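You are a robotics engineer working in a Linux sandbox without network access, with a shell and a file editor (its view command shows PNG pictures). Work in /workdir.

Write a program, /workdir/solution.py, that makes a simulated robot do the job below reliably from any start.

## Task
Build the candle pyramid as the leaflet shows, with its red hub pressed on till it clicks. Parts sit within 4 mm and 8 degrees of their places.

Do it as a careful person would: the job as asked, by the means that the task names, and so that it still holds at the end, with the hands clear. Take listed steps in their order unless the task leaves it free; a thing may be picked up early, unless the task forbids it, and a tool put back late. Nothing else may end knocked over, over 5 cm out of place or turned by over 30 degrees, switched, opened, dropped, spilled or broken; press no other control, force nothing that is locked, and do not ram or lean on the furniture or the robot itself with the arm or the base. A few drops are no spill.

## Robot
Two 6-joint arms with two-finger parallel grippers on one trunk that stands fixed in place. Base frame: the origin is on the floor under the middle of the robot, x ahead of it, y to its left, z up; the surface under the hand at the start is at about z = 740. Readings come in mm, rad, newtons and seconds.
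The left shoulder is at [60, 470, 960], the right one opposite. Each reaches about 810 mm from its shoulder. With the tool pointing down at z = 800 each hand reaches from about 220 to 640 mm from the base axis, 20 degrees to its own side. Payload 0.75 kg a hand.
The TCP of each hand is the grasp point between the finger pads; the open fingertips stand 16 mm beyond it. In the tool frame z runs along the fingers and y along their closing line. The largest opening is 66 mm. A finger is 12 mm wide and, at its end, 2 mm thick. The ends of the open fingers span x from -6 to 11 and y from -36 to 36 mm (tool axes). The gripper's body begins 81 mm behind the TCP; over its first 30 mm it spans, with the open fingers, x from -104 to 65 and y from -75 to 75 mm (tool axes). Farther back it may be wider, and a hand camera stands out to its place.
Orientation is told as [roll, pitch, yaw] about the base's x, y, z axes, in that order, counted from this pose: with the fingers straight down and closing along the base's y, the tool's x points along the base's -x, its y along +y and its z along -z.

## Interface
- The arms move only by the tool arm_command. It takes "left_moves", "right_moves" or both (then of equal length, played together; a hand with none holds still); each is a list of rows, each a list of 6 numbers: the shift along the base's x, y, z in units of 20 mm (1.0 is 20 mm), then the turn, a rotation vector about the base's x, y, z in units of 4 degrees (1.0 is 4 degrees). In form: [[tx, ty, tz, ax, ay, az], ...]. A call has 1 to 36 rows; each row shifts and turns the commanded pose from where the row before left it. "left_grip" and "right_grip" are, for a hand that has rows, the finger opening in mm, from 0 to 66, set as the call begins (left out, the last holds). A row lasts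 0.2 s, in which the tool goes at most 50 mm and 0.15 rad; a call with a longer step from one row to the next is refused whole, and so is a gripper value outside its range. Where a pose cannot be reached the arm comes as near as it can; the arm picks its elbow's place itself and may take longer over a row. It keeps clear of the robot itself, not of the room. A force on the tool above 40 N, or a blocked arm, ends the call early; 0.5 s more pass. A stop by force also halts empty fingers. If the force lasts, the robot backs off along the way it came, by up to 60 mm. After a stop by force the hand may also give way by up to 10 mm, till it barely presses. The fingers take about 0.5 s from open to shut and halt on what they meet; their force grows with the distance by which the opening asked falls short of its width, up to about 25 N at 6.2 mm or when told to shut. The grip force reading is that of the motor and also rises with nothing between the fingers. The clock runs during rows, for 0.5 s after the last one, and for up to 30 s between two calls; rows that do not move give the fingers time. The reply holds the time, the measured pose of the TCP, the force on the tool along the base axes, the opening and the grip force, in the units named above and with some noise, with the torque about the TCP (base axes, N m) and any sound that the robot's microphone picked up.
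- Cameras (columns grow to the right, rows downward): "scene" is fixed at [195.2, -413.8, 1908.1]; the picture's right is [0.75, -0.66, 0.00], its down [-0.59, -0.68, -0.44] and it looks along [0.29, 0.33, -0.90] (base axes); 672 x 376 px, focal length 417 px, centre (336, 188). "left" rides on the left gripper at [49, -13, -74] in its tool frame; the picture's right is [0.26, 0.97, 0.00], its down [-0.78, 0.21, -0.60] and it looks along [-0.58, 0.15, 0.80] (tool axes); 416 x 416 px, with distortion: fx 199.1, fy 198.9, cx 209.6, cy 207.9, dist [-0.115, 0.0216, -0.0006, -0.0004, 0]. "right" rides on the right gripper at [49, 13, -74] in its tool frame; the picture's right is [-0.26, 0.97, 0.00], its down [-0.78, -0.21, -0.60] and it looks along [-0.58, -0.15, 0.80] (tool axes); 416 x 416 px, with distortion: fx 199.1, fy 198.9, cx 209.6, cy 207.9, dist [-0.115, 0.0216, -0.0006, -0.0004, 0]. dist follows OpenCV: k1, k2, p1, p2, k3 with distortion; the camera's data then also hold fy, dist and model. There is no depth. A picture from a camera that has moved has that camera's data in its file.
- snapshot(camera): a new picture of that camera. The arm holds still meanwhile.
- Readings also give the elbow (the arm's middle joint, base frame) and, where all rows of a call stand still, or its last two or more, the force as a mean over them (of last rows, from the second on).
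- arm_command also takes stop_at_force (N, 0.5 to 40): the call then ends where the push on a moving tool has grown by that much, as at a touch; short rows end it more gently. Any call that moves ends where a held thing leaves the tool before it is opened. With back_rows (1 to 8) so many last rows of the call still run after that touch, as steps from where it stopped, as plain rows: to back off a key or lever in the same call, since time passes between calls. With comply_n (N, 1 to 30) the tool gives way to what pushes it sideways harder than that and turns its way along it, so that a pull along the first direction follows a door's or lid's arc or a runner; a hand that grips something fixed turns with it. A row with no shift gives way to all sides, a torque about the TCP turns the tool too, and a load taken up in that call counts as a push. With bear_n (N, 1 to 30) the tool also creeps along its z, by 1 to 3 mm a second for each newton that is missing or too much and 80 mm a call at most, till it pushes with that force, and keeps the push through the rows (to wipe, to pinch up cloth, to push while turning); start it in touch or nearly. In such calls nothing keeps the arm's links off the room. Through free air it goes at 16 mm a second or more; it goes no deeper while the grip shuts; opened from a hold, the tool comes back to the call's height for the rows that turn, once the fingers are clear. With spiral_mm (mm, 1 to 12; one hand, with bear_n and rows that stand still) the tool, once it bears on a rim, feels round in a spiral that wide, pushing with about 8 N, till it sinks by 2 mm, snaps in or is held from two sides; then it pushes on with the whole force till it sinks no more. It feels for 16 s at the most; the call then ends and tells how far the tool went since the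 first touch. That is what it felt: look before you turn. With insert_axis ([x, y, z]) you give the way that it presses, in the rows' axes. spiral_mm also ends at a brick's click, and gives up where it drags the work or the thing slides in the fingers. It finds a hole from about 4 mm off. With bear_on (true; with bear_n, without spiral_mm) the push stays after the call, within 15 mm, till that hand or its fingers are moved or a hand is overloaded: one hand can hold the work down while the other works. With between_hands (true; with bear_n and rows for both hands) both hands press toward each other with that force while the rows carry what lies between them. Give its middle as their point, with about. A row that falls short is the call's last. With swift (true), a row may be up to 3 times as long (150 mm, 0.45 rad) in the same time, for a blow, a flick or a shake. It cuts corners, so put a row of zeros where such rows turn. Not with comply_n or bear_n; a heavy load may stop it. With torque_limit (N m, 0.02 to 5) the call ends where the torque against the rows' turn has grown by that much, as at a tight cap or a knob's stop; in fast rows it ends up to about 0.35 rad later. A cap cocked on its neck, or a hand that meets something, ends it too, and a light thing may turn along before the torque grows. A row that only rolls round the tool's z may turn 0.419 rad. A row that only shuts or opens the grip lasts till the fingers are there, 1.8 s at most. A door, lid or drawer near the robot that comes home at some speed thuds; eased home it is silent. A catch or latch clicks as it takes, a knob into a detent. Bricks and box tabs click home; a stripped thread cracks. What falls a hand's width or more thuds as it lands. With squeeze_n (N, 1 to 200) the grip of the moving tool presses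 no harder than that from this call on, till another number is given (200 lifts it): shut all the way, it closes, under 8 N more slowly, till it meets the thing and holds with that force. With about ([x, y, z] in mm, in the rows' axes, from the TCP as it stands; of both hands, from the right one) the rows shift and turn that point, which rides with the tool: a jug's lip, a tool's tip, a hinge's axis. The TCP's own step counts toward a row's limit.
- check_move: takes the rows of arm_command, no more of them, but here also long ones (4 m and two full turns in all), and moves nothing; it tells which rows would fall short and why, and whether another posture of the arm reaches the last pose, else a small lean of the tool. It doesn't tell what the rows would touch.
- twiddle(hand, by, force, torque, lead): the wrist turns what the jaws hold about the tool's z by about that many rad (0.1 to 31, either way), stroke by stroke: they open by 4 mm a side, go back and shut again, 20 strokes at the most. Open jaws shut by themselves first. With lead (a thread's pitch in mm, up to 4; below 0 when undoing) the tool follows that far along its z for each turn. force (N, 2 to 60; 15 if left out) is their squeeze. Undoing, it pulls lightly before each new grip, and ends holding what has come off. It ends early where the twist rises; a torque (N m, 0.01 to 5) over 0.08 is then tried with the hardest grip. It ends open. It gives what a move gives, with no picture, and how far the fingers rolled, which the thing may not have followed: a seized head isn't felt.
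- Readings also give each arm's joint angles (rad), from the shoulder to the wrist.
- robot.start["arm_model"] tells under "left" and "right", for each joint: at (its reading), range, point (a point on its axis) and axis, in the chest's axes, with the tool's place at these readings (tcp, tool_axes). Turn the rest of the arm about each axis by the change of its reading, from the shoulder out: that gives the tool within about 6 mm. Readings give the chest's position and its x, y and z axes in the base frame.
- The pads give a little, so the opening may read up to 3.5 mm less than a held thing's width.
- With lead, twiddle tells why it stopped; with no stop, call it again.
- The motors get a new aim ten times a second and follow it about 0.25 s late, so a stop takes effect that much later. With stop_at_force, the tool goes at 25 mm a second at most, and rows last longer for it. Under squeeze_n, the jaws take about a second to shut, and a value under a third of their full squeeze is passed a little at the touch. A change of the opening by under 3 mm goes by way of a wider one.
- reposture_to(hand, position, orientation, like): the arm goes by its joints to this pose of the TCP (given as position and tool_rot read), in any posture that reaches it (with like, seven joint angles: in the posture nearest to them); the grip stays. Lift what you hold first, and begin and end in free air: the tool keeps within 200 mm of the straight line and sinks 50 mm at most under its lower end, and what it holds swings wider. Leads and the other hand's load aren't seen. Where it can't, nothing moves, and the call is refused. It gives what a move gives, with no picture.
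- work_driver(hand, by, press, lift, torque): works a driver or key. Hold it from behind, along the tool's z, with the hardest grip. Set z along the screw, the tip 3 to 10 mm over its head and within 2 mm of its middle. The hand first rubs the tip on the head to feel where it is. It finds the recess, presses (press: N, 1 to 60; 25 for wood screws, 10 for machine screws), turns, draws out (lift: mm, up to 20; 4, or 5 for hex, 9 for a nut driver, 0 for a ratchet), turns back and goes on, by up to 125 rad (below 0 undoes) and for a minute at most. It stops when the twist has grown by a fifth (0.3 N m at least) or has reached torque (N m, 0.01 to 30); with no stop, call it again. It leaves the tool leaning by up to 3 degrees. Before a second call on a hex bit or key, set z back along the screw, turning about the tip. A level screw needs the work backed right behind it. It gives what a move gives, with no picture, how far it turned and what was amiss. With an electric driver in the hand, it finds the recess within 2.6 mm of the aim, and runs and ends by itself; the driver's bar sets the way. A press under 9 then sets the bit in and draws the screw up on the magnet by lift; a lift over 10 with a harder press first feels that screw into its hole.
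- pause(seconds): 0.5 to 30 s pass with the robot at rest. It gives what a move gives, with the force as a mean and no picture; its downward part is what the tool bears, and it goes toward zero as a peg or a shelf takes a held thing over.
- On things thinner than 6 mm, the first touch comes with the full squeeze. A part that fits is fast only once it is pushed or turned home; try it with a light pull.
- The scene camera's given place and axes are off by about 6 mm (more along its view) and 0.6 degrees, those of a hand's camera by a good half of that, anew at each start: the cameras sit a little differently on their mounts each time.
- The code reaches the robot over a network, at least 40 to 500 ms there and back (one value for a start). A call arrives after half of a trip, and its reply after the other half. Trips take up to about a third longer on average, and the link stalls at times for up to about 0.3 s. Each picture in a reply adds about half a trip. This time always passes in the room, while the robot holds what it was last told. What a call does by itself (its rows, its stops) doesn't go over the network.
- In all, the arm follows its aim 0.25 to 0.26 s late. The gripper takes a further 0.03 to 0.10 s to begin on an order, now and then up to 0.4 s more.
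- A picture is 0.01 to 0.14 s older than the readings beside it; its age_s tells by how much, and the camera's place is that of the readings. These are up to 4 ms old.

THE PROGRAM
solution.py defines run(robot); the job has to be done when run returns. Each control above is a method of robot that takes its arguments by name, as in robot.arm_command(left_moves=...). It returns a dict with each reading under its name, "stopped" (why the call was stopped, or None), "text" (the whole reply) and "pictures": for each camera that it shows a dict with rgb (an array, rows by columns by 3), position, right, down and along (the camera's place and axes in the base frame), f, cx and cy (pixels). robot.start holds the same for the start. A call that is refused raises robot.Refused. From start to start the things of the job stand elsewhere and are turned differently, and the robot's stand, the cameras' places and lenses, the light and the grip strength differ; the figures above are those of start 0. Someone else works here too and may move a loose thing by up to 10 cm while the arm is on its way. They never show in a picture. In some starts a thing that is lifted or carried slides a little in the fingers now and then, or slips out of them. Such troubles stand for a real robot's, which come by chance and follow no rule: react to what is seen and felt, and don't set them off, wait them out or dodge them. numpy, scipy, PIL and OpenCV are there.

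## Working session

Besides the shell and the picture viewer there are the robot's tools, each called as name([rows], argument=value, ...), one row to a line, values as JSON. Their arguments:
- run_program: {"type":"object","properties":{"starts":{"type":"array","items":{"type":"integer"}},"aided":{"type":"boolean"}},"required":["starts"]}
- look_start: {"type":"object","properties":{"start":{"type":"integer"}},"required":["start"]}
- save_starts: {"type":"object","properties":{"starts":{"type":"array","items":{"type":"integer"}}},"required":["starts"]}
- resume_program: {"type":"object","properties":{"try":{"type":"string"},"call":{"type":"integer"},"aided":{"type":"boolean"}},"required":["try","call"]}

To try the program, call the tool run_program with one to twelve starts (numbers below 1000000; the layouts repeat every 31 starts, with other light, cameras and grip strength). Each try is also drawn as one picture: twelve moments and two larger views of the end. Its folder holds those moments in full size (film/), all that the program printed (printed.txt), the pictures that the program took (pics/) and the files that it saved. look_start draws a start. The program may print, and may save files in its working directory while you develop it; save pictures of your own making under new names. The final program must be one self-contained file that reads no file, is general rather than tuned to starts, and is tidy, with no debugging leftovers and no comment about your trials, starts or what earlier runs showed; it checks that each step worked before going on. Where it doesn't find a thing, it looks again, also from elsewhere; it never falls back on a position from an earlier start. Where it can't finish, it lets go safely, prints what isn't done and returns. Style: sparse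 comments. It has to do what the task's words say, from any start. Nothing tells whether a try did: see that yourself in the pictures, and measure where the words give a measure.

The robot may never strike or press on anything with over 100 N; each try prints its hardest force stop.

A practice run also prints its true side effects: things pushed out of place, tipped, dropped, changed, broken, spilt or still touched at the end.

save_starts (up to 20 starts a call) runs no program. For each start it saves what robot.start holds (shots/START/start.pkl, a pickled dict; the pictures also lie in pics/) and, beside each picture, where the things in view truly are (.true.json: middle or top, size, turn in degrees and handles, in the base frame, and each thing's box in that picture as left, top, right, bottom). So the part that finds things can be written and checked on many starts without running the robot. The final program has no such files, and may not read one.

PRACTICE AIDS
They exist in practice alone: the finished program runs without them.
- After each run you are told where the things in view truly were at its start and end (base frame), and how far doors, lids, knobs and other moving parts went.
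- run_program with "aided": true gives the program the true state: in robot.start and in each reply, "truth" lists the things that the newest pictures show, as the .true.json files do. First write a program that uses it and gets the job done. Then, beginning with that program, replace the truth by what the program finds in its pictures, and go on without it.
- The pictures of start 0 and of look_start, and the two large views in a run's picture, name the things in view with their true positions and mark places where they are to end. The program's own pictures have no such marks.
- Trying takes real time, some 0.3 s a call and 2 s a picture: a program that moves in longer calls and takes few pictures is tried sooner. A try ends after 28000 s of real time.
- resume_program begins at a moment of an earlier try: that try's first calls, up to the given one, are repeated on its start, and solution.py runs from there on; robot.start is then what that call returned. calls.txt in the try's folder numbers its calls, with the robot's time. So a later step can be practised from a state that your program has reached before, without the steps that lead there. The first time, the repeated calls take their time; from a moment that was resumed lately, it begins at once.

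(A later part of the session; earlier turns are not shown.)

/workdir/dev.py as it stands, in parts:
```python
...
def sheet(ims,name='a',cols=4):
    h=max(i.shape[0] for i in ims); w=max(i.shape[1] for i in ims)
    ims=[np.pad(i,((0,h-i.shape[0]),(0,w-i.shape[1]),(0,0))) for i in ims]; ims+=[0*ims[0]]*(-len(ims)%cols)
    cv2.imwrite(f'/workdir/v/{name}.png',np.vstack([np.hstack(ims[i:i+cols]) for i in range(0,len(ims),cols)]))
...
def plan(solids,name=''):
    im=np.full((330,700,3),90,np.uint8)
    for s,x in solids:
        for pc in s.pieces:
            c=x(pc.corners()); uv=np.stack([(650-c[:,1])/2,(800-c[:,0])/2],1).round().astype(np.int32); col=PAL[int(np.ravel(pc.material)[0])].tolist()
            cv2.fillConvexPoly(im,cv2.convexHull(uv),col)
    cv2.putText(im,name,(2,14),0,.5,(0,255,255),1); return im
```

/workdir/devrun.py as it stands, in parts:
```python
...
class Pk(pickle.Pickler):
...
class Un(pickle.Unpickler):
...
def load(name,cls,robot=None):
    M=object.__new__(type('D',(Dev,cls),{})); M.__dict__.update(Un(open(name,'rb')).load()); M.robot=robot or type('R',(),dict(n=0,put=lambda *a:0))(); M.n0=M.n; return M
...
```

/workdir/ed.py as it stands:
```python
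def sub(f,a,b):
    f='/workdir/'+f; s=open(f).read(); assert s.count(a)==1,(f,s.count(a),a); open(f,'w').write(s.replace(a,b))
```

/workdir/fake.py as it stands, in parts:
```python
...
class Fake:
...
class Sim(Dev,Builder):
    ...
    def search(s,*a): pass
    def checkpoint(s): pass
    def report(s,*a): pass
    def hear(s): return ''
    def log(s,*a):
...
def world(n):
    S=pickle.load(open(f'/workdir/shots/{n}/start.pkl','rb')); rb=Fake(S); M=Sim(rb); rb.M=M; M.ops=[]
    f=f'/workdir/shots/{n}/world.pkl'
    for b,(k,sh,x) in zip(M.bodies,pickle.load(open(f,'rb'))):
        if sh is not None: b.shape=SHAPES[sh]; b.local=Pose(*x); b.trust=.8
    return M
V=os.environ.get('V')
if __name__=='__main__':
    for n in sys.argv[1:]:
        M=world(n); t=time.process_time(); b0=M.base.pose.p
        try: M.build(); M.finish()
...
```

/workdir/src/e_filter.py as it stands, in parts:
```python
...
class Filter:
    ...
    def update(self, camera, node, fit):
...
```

```bash
cd /workdir && cat t37.py; python - <<'E'
from ed import sub
sub('fake.py','''    def checkpoint(s): pass
''','''    def checkpoint(s):
        d=dict(s.__dict__,n=0); d.pop('robot'); d['r']=s.robot.r; Pk(open(f'/tmp/fk_{s.lay}_{len(s.ops)}.pkl','wb')).dump(d)
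''')
sub('fake.py','M.ops=[]','M.ops=[]; M.lay=n')
sub('fake.py','''V=os.environ''','''def again(n,k):
    M=object.__new__(Sim); M.__dict__.update(Un(open(f'/tmp/fk_{n}_{k}.pkl','rb')).load()); M.robot=Fake(M.r); M.robot.M=M; M.survey=lambda:0; return M
V=os.environ''')
sub('fake.py',"d.pop('robot'); d['r']","d.pop('robot'); d.pop('survey',0); d['r']")
sub('fake.py',"M=world(n); t=","M=again(*n.split(':')) if ':' in n else world(n); t=")
E
cat > t40.py <<'E'
from fake import *
ims=[]
for n in sys.argv[1:]:
    M=world(n); ims.append(plan([(b.shape,b.pose) for b in M.bodies if b.shape],n))
sheet(ims,cols=2)
E
python t40.py 1 4 6 7 8 10 11 9
```

```text
from fake import *
for n in sys.argv[1:]:
    M=world(n); M.survey()
    for b in M.of_kind('vane','tree'):
        if not b.lost:
            c=[M.takings(a,b)[0] for a in M.arms.values()]
            if b.kind=='vane' or min(c[0].min(),c[1].min())>9: print(n,b.kind,b.pose.p.round(),'yaw %d tilt %d'%(heading(b.pose.R[:,0])/DEG,b.pose.tilt()/DEG),[(int(np.isfinite(x).sum()),round(float(x.min()),1)) for x in c])
```

View /workdir/v/a.png

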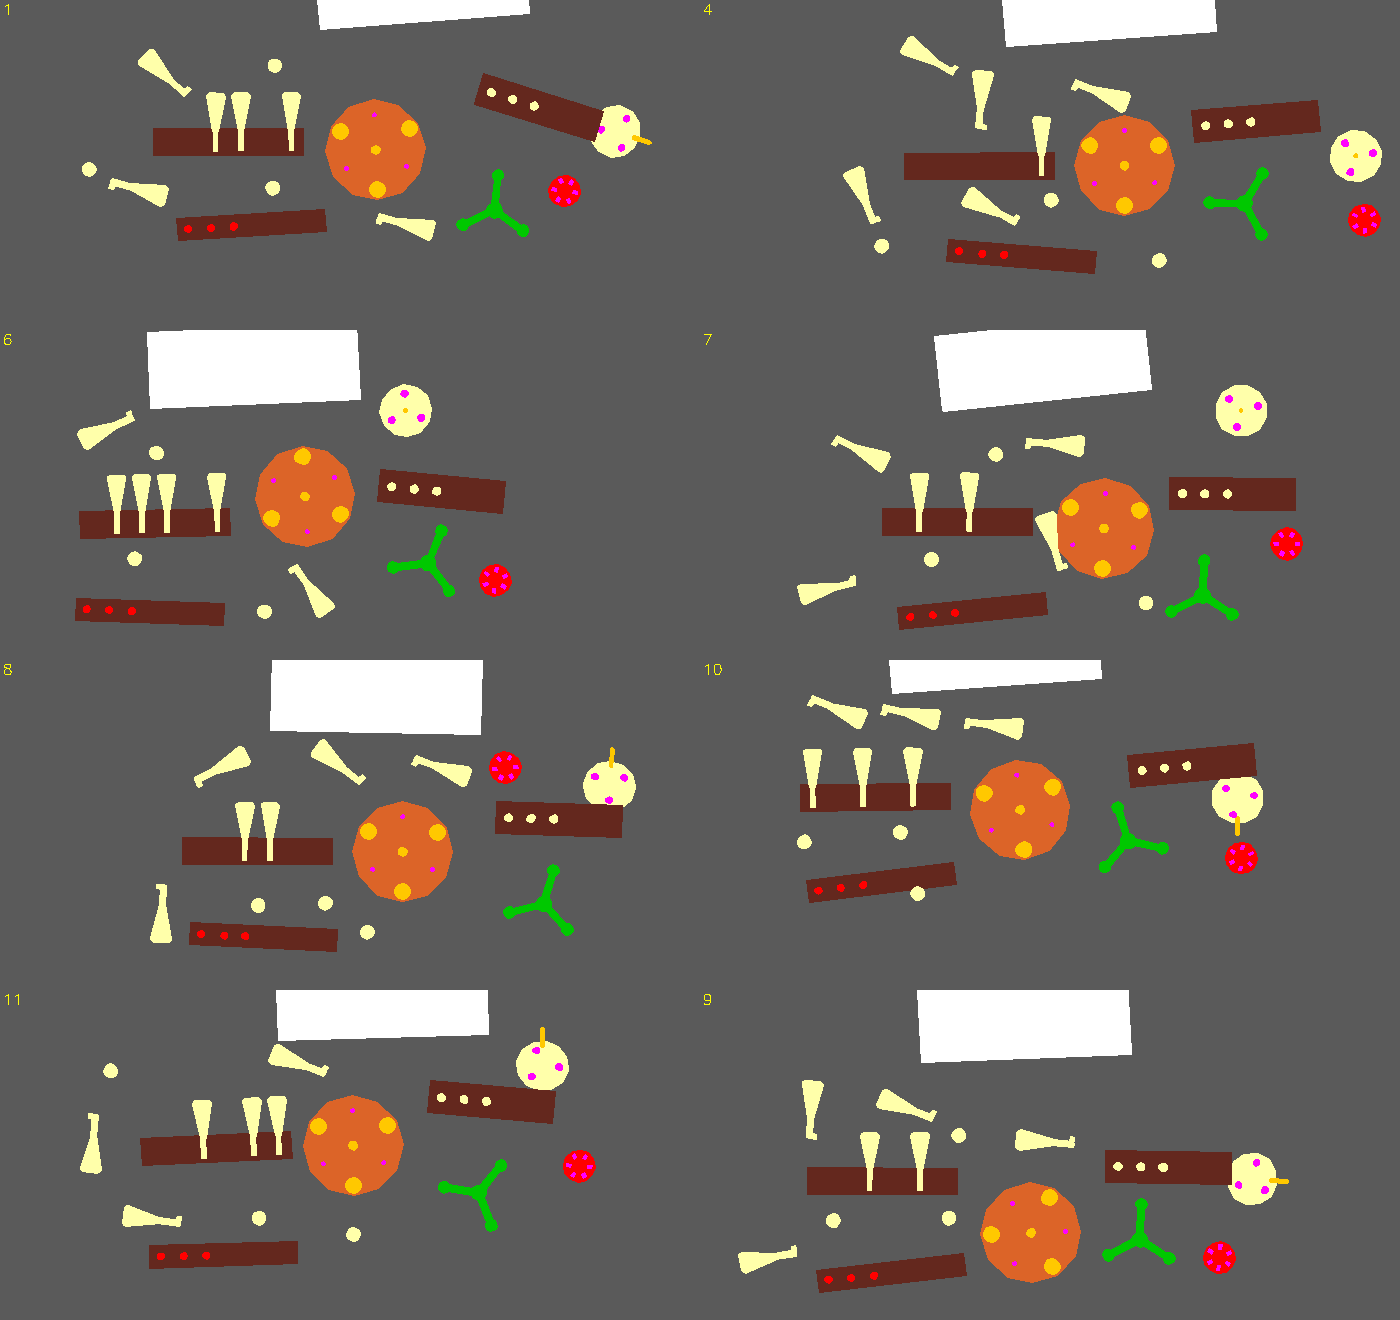

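run_program(starts=[136,137,138,139,140,141,142,143,144,145], aided=true)

```text
start 136: the program ran to its end; ended at 43 s after 13 calls; force stops 0; side effects: none; picture: runs/026_start136/film.png
truly, at the start (base frame, mm): pyramid base middle [528.0, -118.0, 760.0], turned -95.0 degrees; turntable middle [642.0, -442.0, 844.0], turned 83.0 degrees; little fir tree middle [381.0, 153.0, 772.0], turned -112.0 degrees; pyramid candle middle [315.0, 309.0, 782.0], turned -89.0 degrees; little fir tree middle [625.0, 90.0, 772.0], turned -45.0 degrees; pyramid candle middle [316.0, 264.0, 782.0], turned -89.0 degrees; little fir tree middle [351.0, 27.0, 772.0], turned -139.0 degrees; pyramid candle middle [317.0, 219.0, 782.0], turned -89.0 degrees; turned pillar middle [538.0, -290.0, 841.0], turned -90.0 degrees; turned pillar middle [538.0, -335.0, 841.0], turned -90.0 degrees; turned pillar middle [538.0, -380.0, 841.0], turned -90.0 degrees; three-armed yoke middle [337.0, -330.0, 745.0], turned 85.0 degrees; pyramid vane middle [594.0, 329.0, 747.0], turned 36.0 degrees; pyramid vane middle [448.0, 399.0, 747.0], turned 8.0 degrees; pyramid vane middle [503.0, 213.0, 765.0], turned -1.0 degrees; pyramid vane middle [502.0, 163.0, 765.0], turned -1.0 degrees
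truly, at the end (base frame, mm): pyramid base middle [528.0, -118.0, 760.0], turned -95.0 degrees; turntable middle [642.0, -442.0, 844.0], turned 83.0 degrees; little fir tree middle [381.0, 153.0, 772.0], turned -112.0 degrees; pyramid candle middle [315.0, 309.0, 782.0], turned -89.0 degrees; little fir tree middle [625.0, 90.0, 772.0], turned -45.0 degrees; pyramid candle middle [316.0, 264.0, 782.0], turned -89.0 degrees; little fir tree middle [351.0, 27.0, 772.0], turned -139.0 degrees; pyramid candle middle [317.0, 219.0, 782.0], turned -89.0 degrees; turned pillar middle [538.0, -290.0, 841.0], turned -90.0 degrees; turned pillar middle [538.0, -335.0, 841.0], turned -90.0 degrees; turned pillar middle [538.0, -380.0, 841.0], turned -90.0 degrees; three-armed yoke middle [337.0, -330.0, 745.0], turned 85.0 degrees; pyramid vane middle [594.0, 329.0, 747.0], turned 36.0 degrees; pyramid vane middle [448.0, 399.0, 747.0], turned 8.0 degrees; pyramid vane middle [503.0, 213.0, 765.0], turned -1.0 degrees; pyramid vane middle [502.0, 163.0, 765.0], turned -1.0 degrees
                              ^^^^^^^^^^^^^^^^
AttributeError: 'Fit' object has no attribute 'rest'

start 137: the program ran to its end; ended at 30 s after 10 calls; force stops 0; side effects: none; picture: runs/026_start137/film.png
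truly, at the start (base frame, mm): pyramid base middle [502.0, -86.0, 760.0], turned -88.0 degrees; turntable middle [654.0, -464.0, 835.0], turned -109.0 degrees; little fir tree middle [390.0, 146.0, 772.0], turned -173.0 degrees; pyramid candle middle [308.0, 254.0, 782.0], turned -84.0 degrees; little fir tree middle [348.0, -137.0, 772.0], turned 91.0 degrees; pyramid candle middle [313.0, 209.0, 782.0], turned -84.0 degrees; little fir tree middle [342.0, -198.0, 772.0], turned -71.0 degrees; pyramid candle middle [318.0, 164.0, 782.0], turned -84.0 degrees; turned pillar middle [542.0, -290.0, 841.0], turned -88.0 degrees; turned pillar middle [544.0, -335.0, 841.0], turned -88.0 degrees; turned pillar middle [545.0, -380.0, 841.0], turned -88.0 degrees; three-armed yoke middle [342.0, -328.0, 745.0], turned -98.0 degrees; pyramid vane middle [508.0, 315.0, 765.0], turned 0.0 degrees; pyramid vane middle [646.0, 413.0, 747.0], turned 19.0 degrees; pyramid vane middle [334.0, 396.0, 747.0], turned 27.0 degrees; pyramid vane middle [643.0, 246.0, 747.0], turned 152.0 degrees
truly, at the end (base frame, mm): pyramid base middle [502.0, -86.0, 760.0], turned -88.0 degrees; turntable middle [654.0, -464.0, 835.0], turned -109.0 degrees; little fir tree middle [390.0, 146.0, 772.0], turned -173.0 degrees; pyramid candle middle [308.0, 254.0, 782.0], turned -84.0 degrees; little fir tree middle [348.0, -137.0, 772.0], turned 91.0 degrees; little fir tree middle [342.0, -198.0, 772.0], turned -71.0 degrees; turned pillar middle [542.0, -290.0, 841.0], turned -88.0 degrees; turned pillar middle [544.0, -335.0, 841.0], turned -88.0 degrees; turned pillar middle [545.0, -380.0, 841.0], turned -88.0 degrees; three-armed yoke middle [342.0, -328.0, 745.0], turned -98.0 degrees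; pyramid vane middle [508.0, 315.0, 765.0], turned 0.0 degrees; pyramid vane middle [646.0, 413.0, 747.0], turned 19.0 degrees; pyramid vane middle [334.0, 396.0, 747.0], turned 27.0 degrees; pyramid vane middle [643.0, 246.0, 747.0], turned 152.0 degrees; pyramid vane middle [508.0, 115.0, 765.0], turned 0.0 degrees; pyramid vane middle [508.0, 65.0, 765.0], turned 0.0 degrees
                              ^^^^^^^^^^^^^^^^
AttributeError: 'Fit' object has no attribute 'rest'

start 138: the program ran to its end; ended at 51 s after 19 calls; force stops 0; side effects: none; picture: runs/026_start138/film.png
truly, at the start (base frame, mm): pyramid base middle [417.0, -94.0, 760.0], turned -91.0 degrees; turntable middle [308.0, -504.0, 844.0], turned 22.0 degrees; little fir tree middle [346.0, 232.0, 772.0], turned -166.0 degrees; pyramid candle middle [219.0, 283.0, 782.0], turned -86.0 degrees; little fir tree middle [240.0, -137.0, 772.0], turned -177.0 degrees; pyramid candle middle [223.0, 238.0, 782.0], turned -86.0 degrees; little fir tree middle [499.0, 49.0, 772.0], turned 35.0 degrees; pyramid candle middle [226.0, 193.0, 782.0], turned -86.0 degrees; turned pillar middle [488.0, -290.0, 841.0], turned -90.0 degrees; turned pillar middle [488.0, -335.0, 841.0], turned -90.0 degrees; turned pillar middle [488.0, -380.0, 841.0], turned -90.0 degrees; three-armed yoke middle [320.0, -318.0, 745.0], turned 9.0 degrees; pyramid vane middle [591.0, 367.0, 747.0], turned 0.0 degrees; pyramid vane middle [458.0, 265.0, 765.0], turned 0.0 degrees; pyramid vane middle [310.0, 325.0, 747.0], turned 74.0 degrees; pyramid vane middle [458.0, 165.0, 765.0], turned 0.0 degrees
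truly, at the end (base frame, mm): pyramid base middle [417.0, -94.0, 760.0], turned -91.0 degrees; turntable middle [308.0, -504.0, 844.0], turned 22.0 degrees; little fir tree middle [346.0, 232.0, 772.0], turned -166.0 degrees; pyramid candle middle [219.0, 283.0, 782.0], turned -86.0 degrees; little fir tree middle [240.0, -137.0, 772.0], turned -177.0 degrees; pyramid candle middle [223.0, 238.0, 782.0], turned -86.0 degrees; little fir tree middle [499.0, 49.0, 772.0], turned 35.0 degrees; pyramid candle middle [226.0, 193.0, 782.0], turned -86.0 degrees; turned pillar middle [488.0, -290.0, 841.0], turned -90.0 degrees; turned pillar middle [488.0, -335.0, 841.0], turned -90.0 degrees; turned pillar middle [488.0, -380.0, 841.0], turned -90.0 degrees; three-armed yoke middle [320.0, -318.0, 745.0], turned 9.0 degrees; pyramid vane middle [591.0, 367.0, 747.0], turned 0.0 degrees; pyramid vane middle [458.0, 265.0, 765.0], turned 0.0 degrees; pyramid vane middle [310.0, 325.0, 747.0], turned 74.0 degrees; pyramid vane middle [458.0, 165.0, 765.0], turned 0.0 degrees

start 139: the program ran to its end; ended at 28 s after 10 calls; force stops 0; side effects: none; picture: runs/026_start139/film.png
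truly, at the start (base frame, mm): pyramid base middle [469.0, -99.0, 760.0], turned -92.0 degrees; turntable middle [731.0, -457.0, 835.0], turned -180.0 degrees; little fir tree middle [274.0, 150.0, 772.0], turned 131.0 degrees; pyramid candle middle [328.0, 315.0, 782.0], turned -90.0 degrees; little fir tree middle [310.0, -3.0, 772.0], turned 114.0 degrees; pyramid candle middle [328.0, 270.0, 782.0], turned -90.0 degrees; little fir tree middle [626.0, 79.0, 772.0], turned 94.0 degrees; pyramid candle middle [328.0, 225.0, 782.0], turned -90.0 degrees; turned pillar middle [615.0, -295.0, 841.0], turned -79.0 degrees; turned pillar middle [624.0, -339.0, 841.0], turned -79.0 degrees; turned pillar middle [632.0, -383.0, 841.0], turned -79.0 degrees; three-armed yoke middle [369.0, -294.0, 745.0], turned -93.0 degrees; pyramid vane middle [413.0, 355.0, 747.0], turned 52.0 degrees; pyramid vane middle [678.0, 344.0, 747.0], turned 56.0 degrees; pyramid vane middle [508.0, 215.0, 765.0], turned 0.0 degrees; pyramid vane middle [508.0, 165.0, 765.0], turned 0.0 degrees
truly, at the end (base frame, mm): pyramid base middle [469.0, -99.0, 760.0], turned -92.0 degrees; turntable middle [731.0, -457.0, 835.0], turned -180.0 degrees; little fir tree middle [274.0, 150.0, 772.0], turned 131.0 degrees; pyramid candle middle [328.0, 315.0, 782.0], turned -90.0 degrees; little fir tree middle [310.0, -3.0, 772.0], turned 114.0 degrees; pyramid candle middle [328.0, 270.0, 782.0], turned -90.0 degrees; little fir tree middle [626.0, 79.0, 772.0], turned 94.0 degrees; pyramid candle middle [328.0, 225.0, 782.0], turned -90.0 degrees; turned pillar middle [615.0, -295.0, 841.0], turned -79.0 degrees; turned pillar middle [624.0, -339.0, 841.0], turned -79.0 degrees; turned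 pillar middle [632.0, -383.0, 841.0], turned -79.0 degrees; three-armed yoke middle [369.0, -294.0, 745.0], turned -93.0 degrees; pyramid vane middle [413.0, 355.0, 747.0], turned 52.0 degrees; pyramid vane middle [678.0, 344.0, 747.0], turned 56.0 degrees; pyramid vane middle [508.0, 215.0, 765.0], turned 0.0 degrees; pyramid vane middle [508.0, 165.0, 765.0], turned 0.0 degrees
                              ^^^^^^^^^^^^^^^^
AttributeError: 'Fit' object has no attribute 'rest'

start 140: the program ran to its end; ended at 58 s after 23 calls; force stops 0; side effects: none; picture: runs/026_start140/film.png
truly, at the start (base frame, mm): pyramid base middle [412.0, -68.0, 760.0], turned -83.0 degrees; turntable middle [608.0, -413.0, 844.0], turned 159.0 degrees; little fir tree middle [254.0, 208.0, 777.0], turned -78.0 degrees; pyramid candle middle [224.0, 350.0, 782.0], turned -78.0 degrees; little fir tree middle [257.0, 25.0, 772.0], turned -121.0 degrees; pyramid candle middle [233.0, 306.0, 782.0], turned -78.0 degrees; little fir tree middle [578.0, 23.0, 772.0], turned -107.0 degrees; pyramid candle middle [243.0, 262.0, 782.0], turned -78.0 degrees; turned pillar middle [476.0, -234.0, 841.0], turned -90.0 degrees; turned pillar middle [476.0, -279.0, 841.0], turned -90.0 degrees; turned pillar middle [476.0, -324.0, 841.0], turned -90.0 degrees; three-armed yoke middle [308.0, -290.0, 745.0], turned -168.0 degrees; pyramid vane middle [292.0, 469.0, 747.0], turned 123.0 degrees; pyramid vane middle [444.0, 439.0, 747.0], turned 102.0 degrees; pyramid vane middle [524.0, 293.0, 747.0], turned -110.0 degrees; pyramid vane middle [359.0, 199.0, 747.0], turned 73.0 degrees
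truly, at the end (base frame, mm): pyramid base middle [412.0, -68.0, 760.0], turned -83.0 degrees; turntable middle [608.0, -413.0, 844.0], turned 159.0 degrees; little fir tree middle [254.0, 208.0, 777.0], turned -78.0 degrees; pyramid candle middle [224.0, 350.0, 782.0], turned -78.0 degrees; little fir tree middle [257.0, 25.0, 772.0], turned -121.0 degrees; pyramid candle middle [233.0, 306.0, 782.0], turned -78.0 degrees; little fir tree middle [578.0, 23.0, 772.0], turned -107.0 degrees; pyramid candle middle [243.0, 262.0, 782.0], turned -78.0 degrees; turned pillar middle [476.0, -234.0, 841.0], turned -90.0 degrees; turned pillar middle [476.0, -279.0, 841.0], turned -90.0 degrees; turned pillar middle [476.0, -324.0, 841.0], turned -90.0 degrees; three-armed yoke middle [308.0, -290.0, 745.0], turned -168.0 degrees; pyramid vane middle [292.0, 469.0, 747.0], turned 123.0 degrees; pyramid vane middle [444.0, 439.0, 747.0], turned 102.0 degrees; pyramid vane middle [524.0, 293.0, 747.0], turned -110.0 degrees; pyramid vane middle [359.0, 199.0, 747.0], turned 73.0 degrees

start 141: the program ran to its end; ended at 87 s after 24 calls; force stops 0; side effects: none; picture: runs/026_start141/film.png
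truly, at the start (base frame, mm): pyramid base middle [571.0, -88.0, 760.0], turned 1.0 degrees; turntable middle [433.0, -465.0, 844.0], turned 5.0 degrees; little fir tree middle [333.0, 359.0, 772.0], turned 88.0 degrees; pyramid candle middle [289.0, 350.0, 782.0], turned -90.0 degrees; little fir tree middle [268.0, 6.0, 772.0], turned -176.0 degrees; pyramid candle middle [289.0, 305.0, 782.0], turned -90.0 degrees; little fir tree middle [388.0, 282.0, 772.0], turned 90.0 degrees; pyramid candle middle [289.0, 260.0, 782.0], turned -90.0 degrees; turned pillar middle [568.0, -298.0, 841.0], turned -98.0 degrees; turned pillar middle [562.0, -342.0, 841.0], turned -98.0 degrees; turned pillar middle [556.0, -387.0, 841.0], turned -98.0 degrees; three-armed yoke middle [317.0, -310.0, 745.0], turned -89.0 degrees; pyramid vane middle [441.0, 435.0, 747.0], turned -130.0 degrees; pyramid vane middle [638.0, 101.0, 747.0], turned 72.0 degrees; pyramid vane middle [373.0, 26.0, 747.0], turned 79.0 degrees; pyramid vane middle [561.0, 169.0, 747.0], turned 67.0 degrees
truly, at the end (base frame, mm): pyramid base middle [571.0, -88.0, 760.0], turned 1.0 degrees; turntable middle [433.0, -465.0, 844.0], turned 5.0 degrees; little fir tree middle [333.0, 359.0, 772.0], turned 88.0 degrees; pyramid candle middle [289.0, 350.0, 782.0], turned -90.0 degrees; little fir tree middle [268.0, 6.0, 772.0], turned -176.0 degrees; pyramid candle middle [289.0, 305.0, 782.0], turned -90.0 degrees; little fir tree middle [388.0, 282.0, 772.0], turned 90.0 degrees; pyramid candle middle [289.0, 260.0, 782.0], turned -90.0 degrees; turned pillar middle [568.0, -298.0, 841.0], turned -98.0 degrees; turned pillar middle [562.0, -342.0, 841.0], turned -98.0 degrees; turned pillar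 middle [556.0, -387.0, 841.0], turned -98.0 degrees; three-armed yoke middle [317.0, -310.0, 745.0], turned -89.0 degrees; pyramid vane middle [441.0, 435.0, 747.0], turned -130.0 degrees; pyramid vane middle [638.0, 101.0, 747.0], turned 72.0 degrees; pyramid vane middle [373.0, 26.0, 747.0], turned 79.0 degrees; pyramid vane middle [561.0, 169.0, 747.0], turned 67.0 degrees

start 142: the program ran to its end; ended at 103 s after 33 calls; force stops 0; side effects: none; picture: runs/026_start142/film.png
truly, at the start (base frame, mm): pyramid base middle [394.0, -1.0, 760.0], turned -90.0 degrees; turntable middle [532.0, -223.0, 844.0], turned -17.0 degrees; little fir tree middle [278.0, 136.0, 772.0], turned -91.0 degrees; pyramid candle middle [202.0, 417.0, 782.0], turned -88.0 degrees; little fir tree middle [243.0, -9.0, 772.0], turned -123.0 degrees; pyramid candle middle [204.0, 372.0, 782.0], turned -88.0 degrees; little fir tree middle [224.0, 524.0, 772.0], turned -31.0 degrees; turned pillar middle [426.0, -148.0, 841.0], turned -88.0 degrees; turned pillar middle [428.0, -193.0, 841.0], turned -88.0 degrees; turned pillar middle [430.0, -238.0, 841.0], turned -88.0 degrees; three-armed yoke middle [392.0, -513.0, 745.0], turned 174.0 degrees; pyramid vane middle [477.0, 492.0, 747.0], turned 62.0 degrees; pyramid vane middle [408.0, 365.0, 765.0], turned 0.0 degrees; pyramid vane middle [408.0, 315.0, 765.0], turned 0.0 degrees; pyramid vane middle [402.0, 519.0, 747.0], turned 85.0 degrees; pyramid vane middle [290.0, 333.0, 747.0], turned 76.0 degrees
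truly, at the end (base frame, mm): pyramid base middle [394.0, -1.0, 760.0], turned -90.0 degrees; turntable middle [532.0, -223.0, 844.0], turned -17.0 degrees; little fir tree middle [278.0, 136.0, 772.0], turned -91.0 degrees; pyramid candle middle [202.0, 417.0, 782.0], turned -88.0 degrees; little fir tree middle [243.0, -9.0, 772.0], turned -123.0 degrees; pyramid candle middle [204.0, 372.0, 782.0], turned -88.0 degrees; little fir tree middle [224.0, 524.0, 772.0], turned -31.0 degrees; pyramid candle middle [205.0, 327.0, 782.0], turned -88.0 degrees; turned pillar middle [426.0, -148.0, 841.0], turned -88.0 degrees; turned pillar middle [428.0, -193.0, 841.0], turned -88.0 degrees; turned pillar middle [430.0, -238.0, 841.0], turned -88.0 degrees; three-armed yoke middle [392.0, -513.0, 745.0], turned 174.0 degrees; pyramid vane middle [477.0, 492.0, 747.0], turned 62.0 degrees; pyramid vane middle [408.0, 365.0, 765.0], turned 0.0 degrees; pyramid vane middle [408.0, 315.0, 765.0], turned 0.0 degrees; pyramid vane middle [402.0, 519.0, 747.0], turned 85.0 degrees

start 143: the program ran to its end; ended at 60 s after 21 calls; force stops 0; side effects: none; picture: runs/026_start143/film.png
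truly, at the start (base frame, mm): pyramid base middle [342.0, -96.0, 760.0], turned -89.0 degrees; turntable middle [579.0, -471.0, 844.0], turned 5.0 degrees; little fir tree middle [482.0, 432.0, 772.0], turned 88.0 degrees; pyramid candle middle [232.0, 322.0, 782.0], turned -89.0 degrees; little fir tree middle [619.0, 130.0, 772.0], turned 125.0 degrees; pyramid candle middle [233.0, 277.0, 782.0], turned -89.0 degrees; little fir tree middle [299.0, 87.0, 772.0], turned -92.0 degrees; pyramid candle middle [234.0, 232.0, 782.0], turned -89.0 degrees; turned pillar middle [438.0, -290.0, 841.0], turned -90.0 degrees; turned pillar middle [438.0, -335.0, 841.0], turned -90.0 degrees; turned pillar middle [438.0, -380.0, 841.0], turned -90.0 degrees; three-armed yoke middle [288.0, -306.0, 745.0], turned -31.0 degrees; pyramid vane middle [399.0, 323.0, 765.0], turned -1.0 degrees; pyramid vane middle [399.0, 273.0, 765.0], turned -1.0 degrees; pyramid vane middle [399.0, 223.0, 765.0], turned -1.0 degrees; pyramid vane middle [292.0, 435.0, 747.0], turned 60.0 degrees
truly, at the end (base frame, mm): pyramid base middle [342.0, -96.0, 760.0], turned -89.0 degrees; turntable middle [579.0, -471.0, 844.0], turned 5.0 degrees; little fir tree middle [482.0, 432.0, 772.0], turned 88.0 degrees; pyramid candle middle [232.0, 322.0, 782.0], turned -89.0 degrees; little fir tree middle [619.0, 130.0, 772.0], turned 125.0 degrees; pyramid candle middle [233.0, 277.0, 782.0], turned -89.0 degrees; little fir tree middle [299.0, 87.0, 772.0], turned -92.0 degrees; pyramid candle middle [234.0, 232.0, 782.0], turned -89.0 degrees; turned pillar middle [438.0, -290.0, 841.0], turned -90.0 degrees; turned pillar middle [438.0, -335.0, 841.0], turned -90.0 degrees; turned pillar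 middle [438.0, -380.0, 841.0], turned -90.0 degrees; three-armed yoke middle [288.0, -306.0, 745.0], turned -31.0 degrees; pyramid vane middle [399.0, 323.0, 765.0], turned -1.0 degrees; pyramid vane middle [399.0, 273.0, 765.0], turned -1.0 degrees; pyramid vane middle [399.0, 223.0, 765.0], turned -1.0 degrees; pyramid vane middle [292.0, 435.0, 747.0], turned 60.0 degrees

start 144: the program ran to its end; ended at 67 s after 18 calls; force stops 0; side effects: none; picture: runs/026_start144/film.png
truly, at the start (base frame, mm): pyramid base middle [585.0, -22.0, 760.0], turned 93.0 degrees; turntable middle [543.0, -498.0, 844.0], turned 56.0 degrees; little fir tree middle [394.0, 71.0, 772.0], turned 64.0 degrees; pyramid candle middle [287.0, 453.0, 782.0], turned -83.0 degrees; little fir tree middle [387.0, 126.0, 772.0], turned 64.0 degrees; pyramid candle middle [292.0, 408.0, 782.0], turned -83.0 degrees; little fir tree middle [320.0, 77.0, 772.0], turned 55.0 degrees; pyramid candle middle [298.0, 363.0, 782.0], turned -83.0 degrees; turned pillar middle [528.0, -211.0, 841.0], turned -87.0 degrees; turned pillar middle [530.0, -256.0, 841.0], turned -87.0 degrees; turned pillar middle [532.0, -301.0, 841.0], turned -87.0 degrees; three-armed yoke middle [368.0, -173.0, 745.0], turned -87.0 degrees; pyramid vane middle [651.0, 418.0, 747.0], turned 3.0 degrees; pyramid vane middle [410.0, 552.0, 747.0], turned -75.0 degrees; pyramid vane middle [493.0, 291.0, 765.0], turned 0.0 degrees; pyramid vane middle [493.0, 241.0, 765.0], turned 0.0 degrees
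truly, at the end (base frame, mm): pyramid base middle [585.0, -22.0, 760.0], turned 93.0 degrees; turntable middle [543.0, -498.0, 844.0], turned 56.0 degrees; little fir tree middle [394.0, 71.0, 772.0], turned 64.0 degrees; pyramid candle middle [287.0, 453.0, 782.0], turned -83.0 degrees; little fir tree middle [387.0, 126.0, 772.0], turned 64.0 degrees; pyramid candle middle [292.0, 408.0, 782.0], turned -83.0 degrees; little fir tree middle [320.0, 77.0, 772.0], turned 55.0 degrees; pyramid candle middle [298.0, 363.0, 782.0], turned -83.0 degrees; turned pillar middle [528.0, -211.0, 841.0], turned -87.0 degrees; turned pillar middle [530.0, -256.0, 841.0], turned -87.0 degrees; turned pillar middle [532.0, -301.0, 841.0], turned -87.0 degrees; three-armed yoke middle [368.0, -173.0, 745.0], turned -87.0 degrees; pyramid vane middle [410.0, 552.0, 747.0], turned -75.0 degrees; pyramid vane middle [493.0, 291.0, 765.0], turned 0.0 degrees; pyramid vane middle [493.0, 241.0, 765.0], turned 0.0 degrees; pyramid vane middle [494.0, 191.0, 765.0], turned 0.0 degrees

start 145: the program ran to its end; ended at 55 s after 21 calls; force stops 0; side effects: none; picture: runs/026_start145/film.png
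truly, at the start (base frame, mm): pyramid base middle [316.0, -43.0, 760.0], turned 172.0 degrees; turntable middle [604.0, -499.0, 835.0], turned -125.0 degrees; little fir tree middle [347.0, 414.0, 772.0], turned -21.0 degrees; pyramid candle middle [222.0, 369.0, 782.0], turned -80.0 degrees; little fir tree middle [352.0, 149.0, 772.0], turned 60.0 degrees; pyramid candle middle [230.0, 325.0, 782.0], turned -80.0 degrees; little fir tree middle [573.0, 281.0, 772.0], turned -144.0 degrees; pyramid candle middle [238.0, 280.0, 782.0], turned -80.0 degrees; turned pillar middle [595.0, -212.0, 841.0], turned -96.0 degrees; turned pillar middle [590.0, -257.0, 841.0], turned -96.0 degrees; turned pillar middle [586.0, -302.0, 841.0], turned -96.0 degrees; three-armed yoke middle [379.0, -288.0, 745.0], turned 174.0 degrees; pyramid vane middle [458.0, 365.0, 765.0], turned 0.0 degrees; pyramid vane middle [458.0, 315.0, 765.0], turned 0.0 degrees; pyramid vane middle [465.0, 473.0, 747.0], turned 53.0 degrees; pyramid vane middle [458.0, 215.0, 765.0], turned 0.0 degrees
truly, at the end (base frame, mm): pyramid base middle [316.0, -43.0, 760.0], turned 172.0 degrees; turntable middle [604.0, -499.0, 835.0], turned -125.0 degrees; little fir tree middle [347.0, 414.0, 772.0], turned -21.0 degrees; pyramid candle middle [222.0, 369.0, 782.0], turned -80.0 degrees; little fir tree middle [352.0, 149.0, 772.0], turned 60.0 degrees; pyramid candle middle [230.0, 325.0, 782.0], turned -80.0 degrees; little fir tree middle [573.0, 281.0, 772.0], turned -144.0 degrees; pyramid candle middle [238.0, 280.0, 782.0], turned -80.0 degrees; turned pillar middle [595.0, -212.0, 841.0], turned -96.0 degrees; turned pillar middle [590.0, -257.0, 841.0], turned -96.0 degrees; turned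 pillar middle [586.0, -302.0, 841.0], turned -96.0 degrees; three-armed yoke middle [379.0, -288.0, 745.0], turned 174.0 degrees; pyramid vane middle [458.0, 365.0, 765.0], turned 0.0 degrees; pyramid vane middle [458.0, 315.0, 765.0], turned 0.0 degrees; pyramid vane middle [465.0, 473.0, 747.0], turned 53.0 degrees; pyramid vane middle [458.0, 215.0, 765.0], turned 0.0 degrees
```

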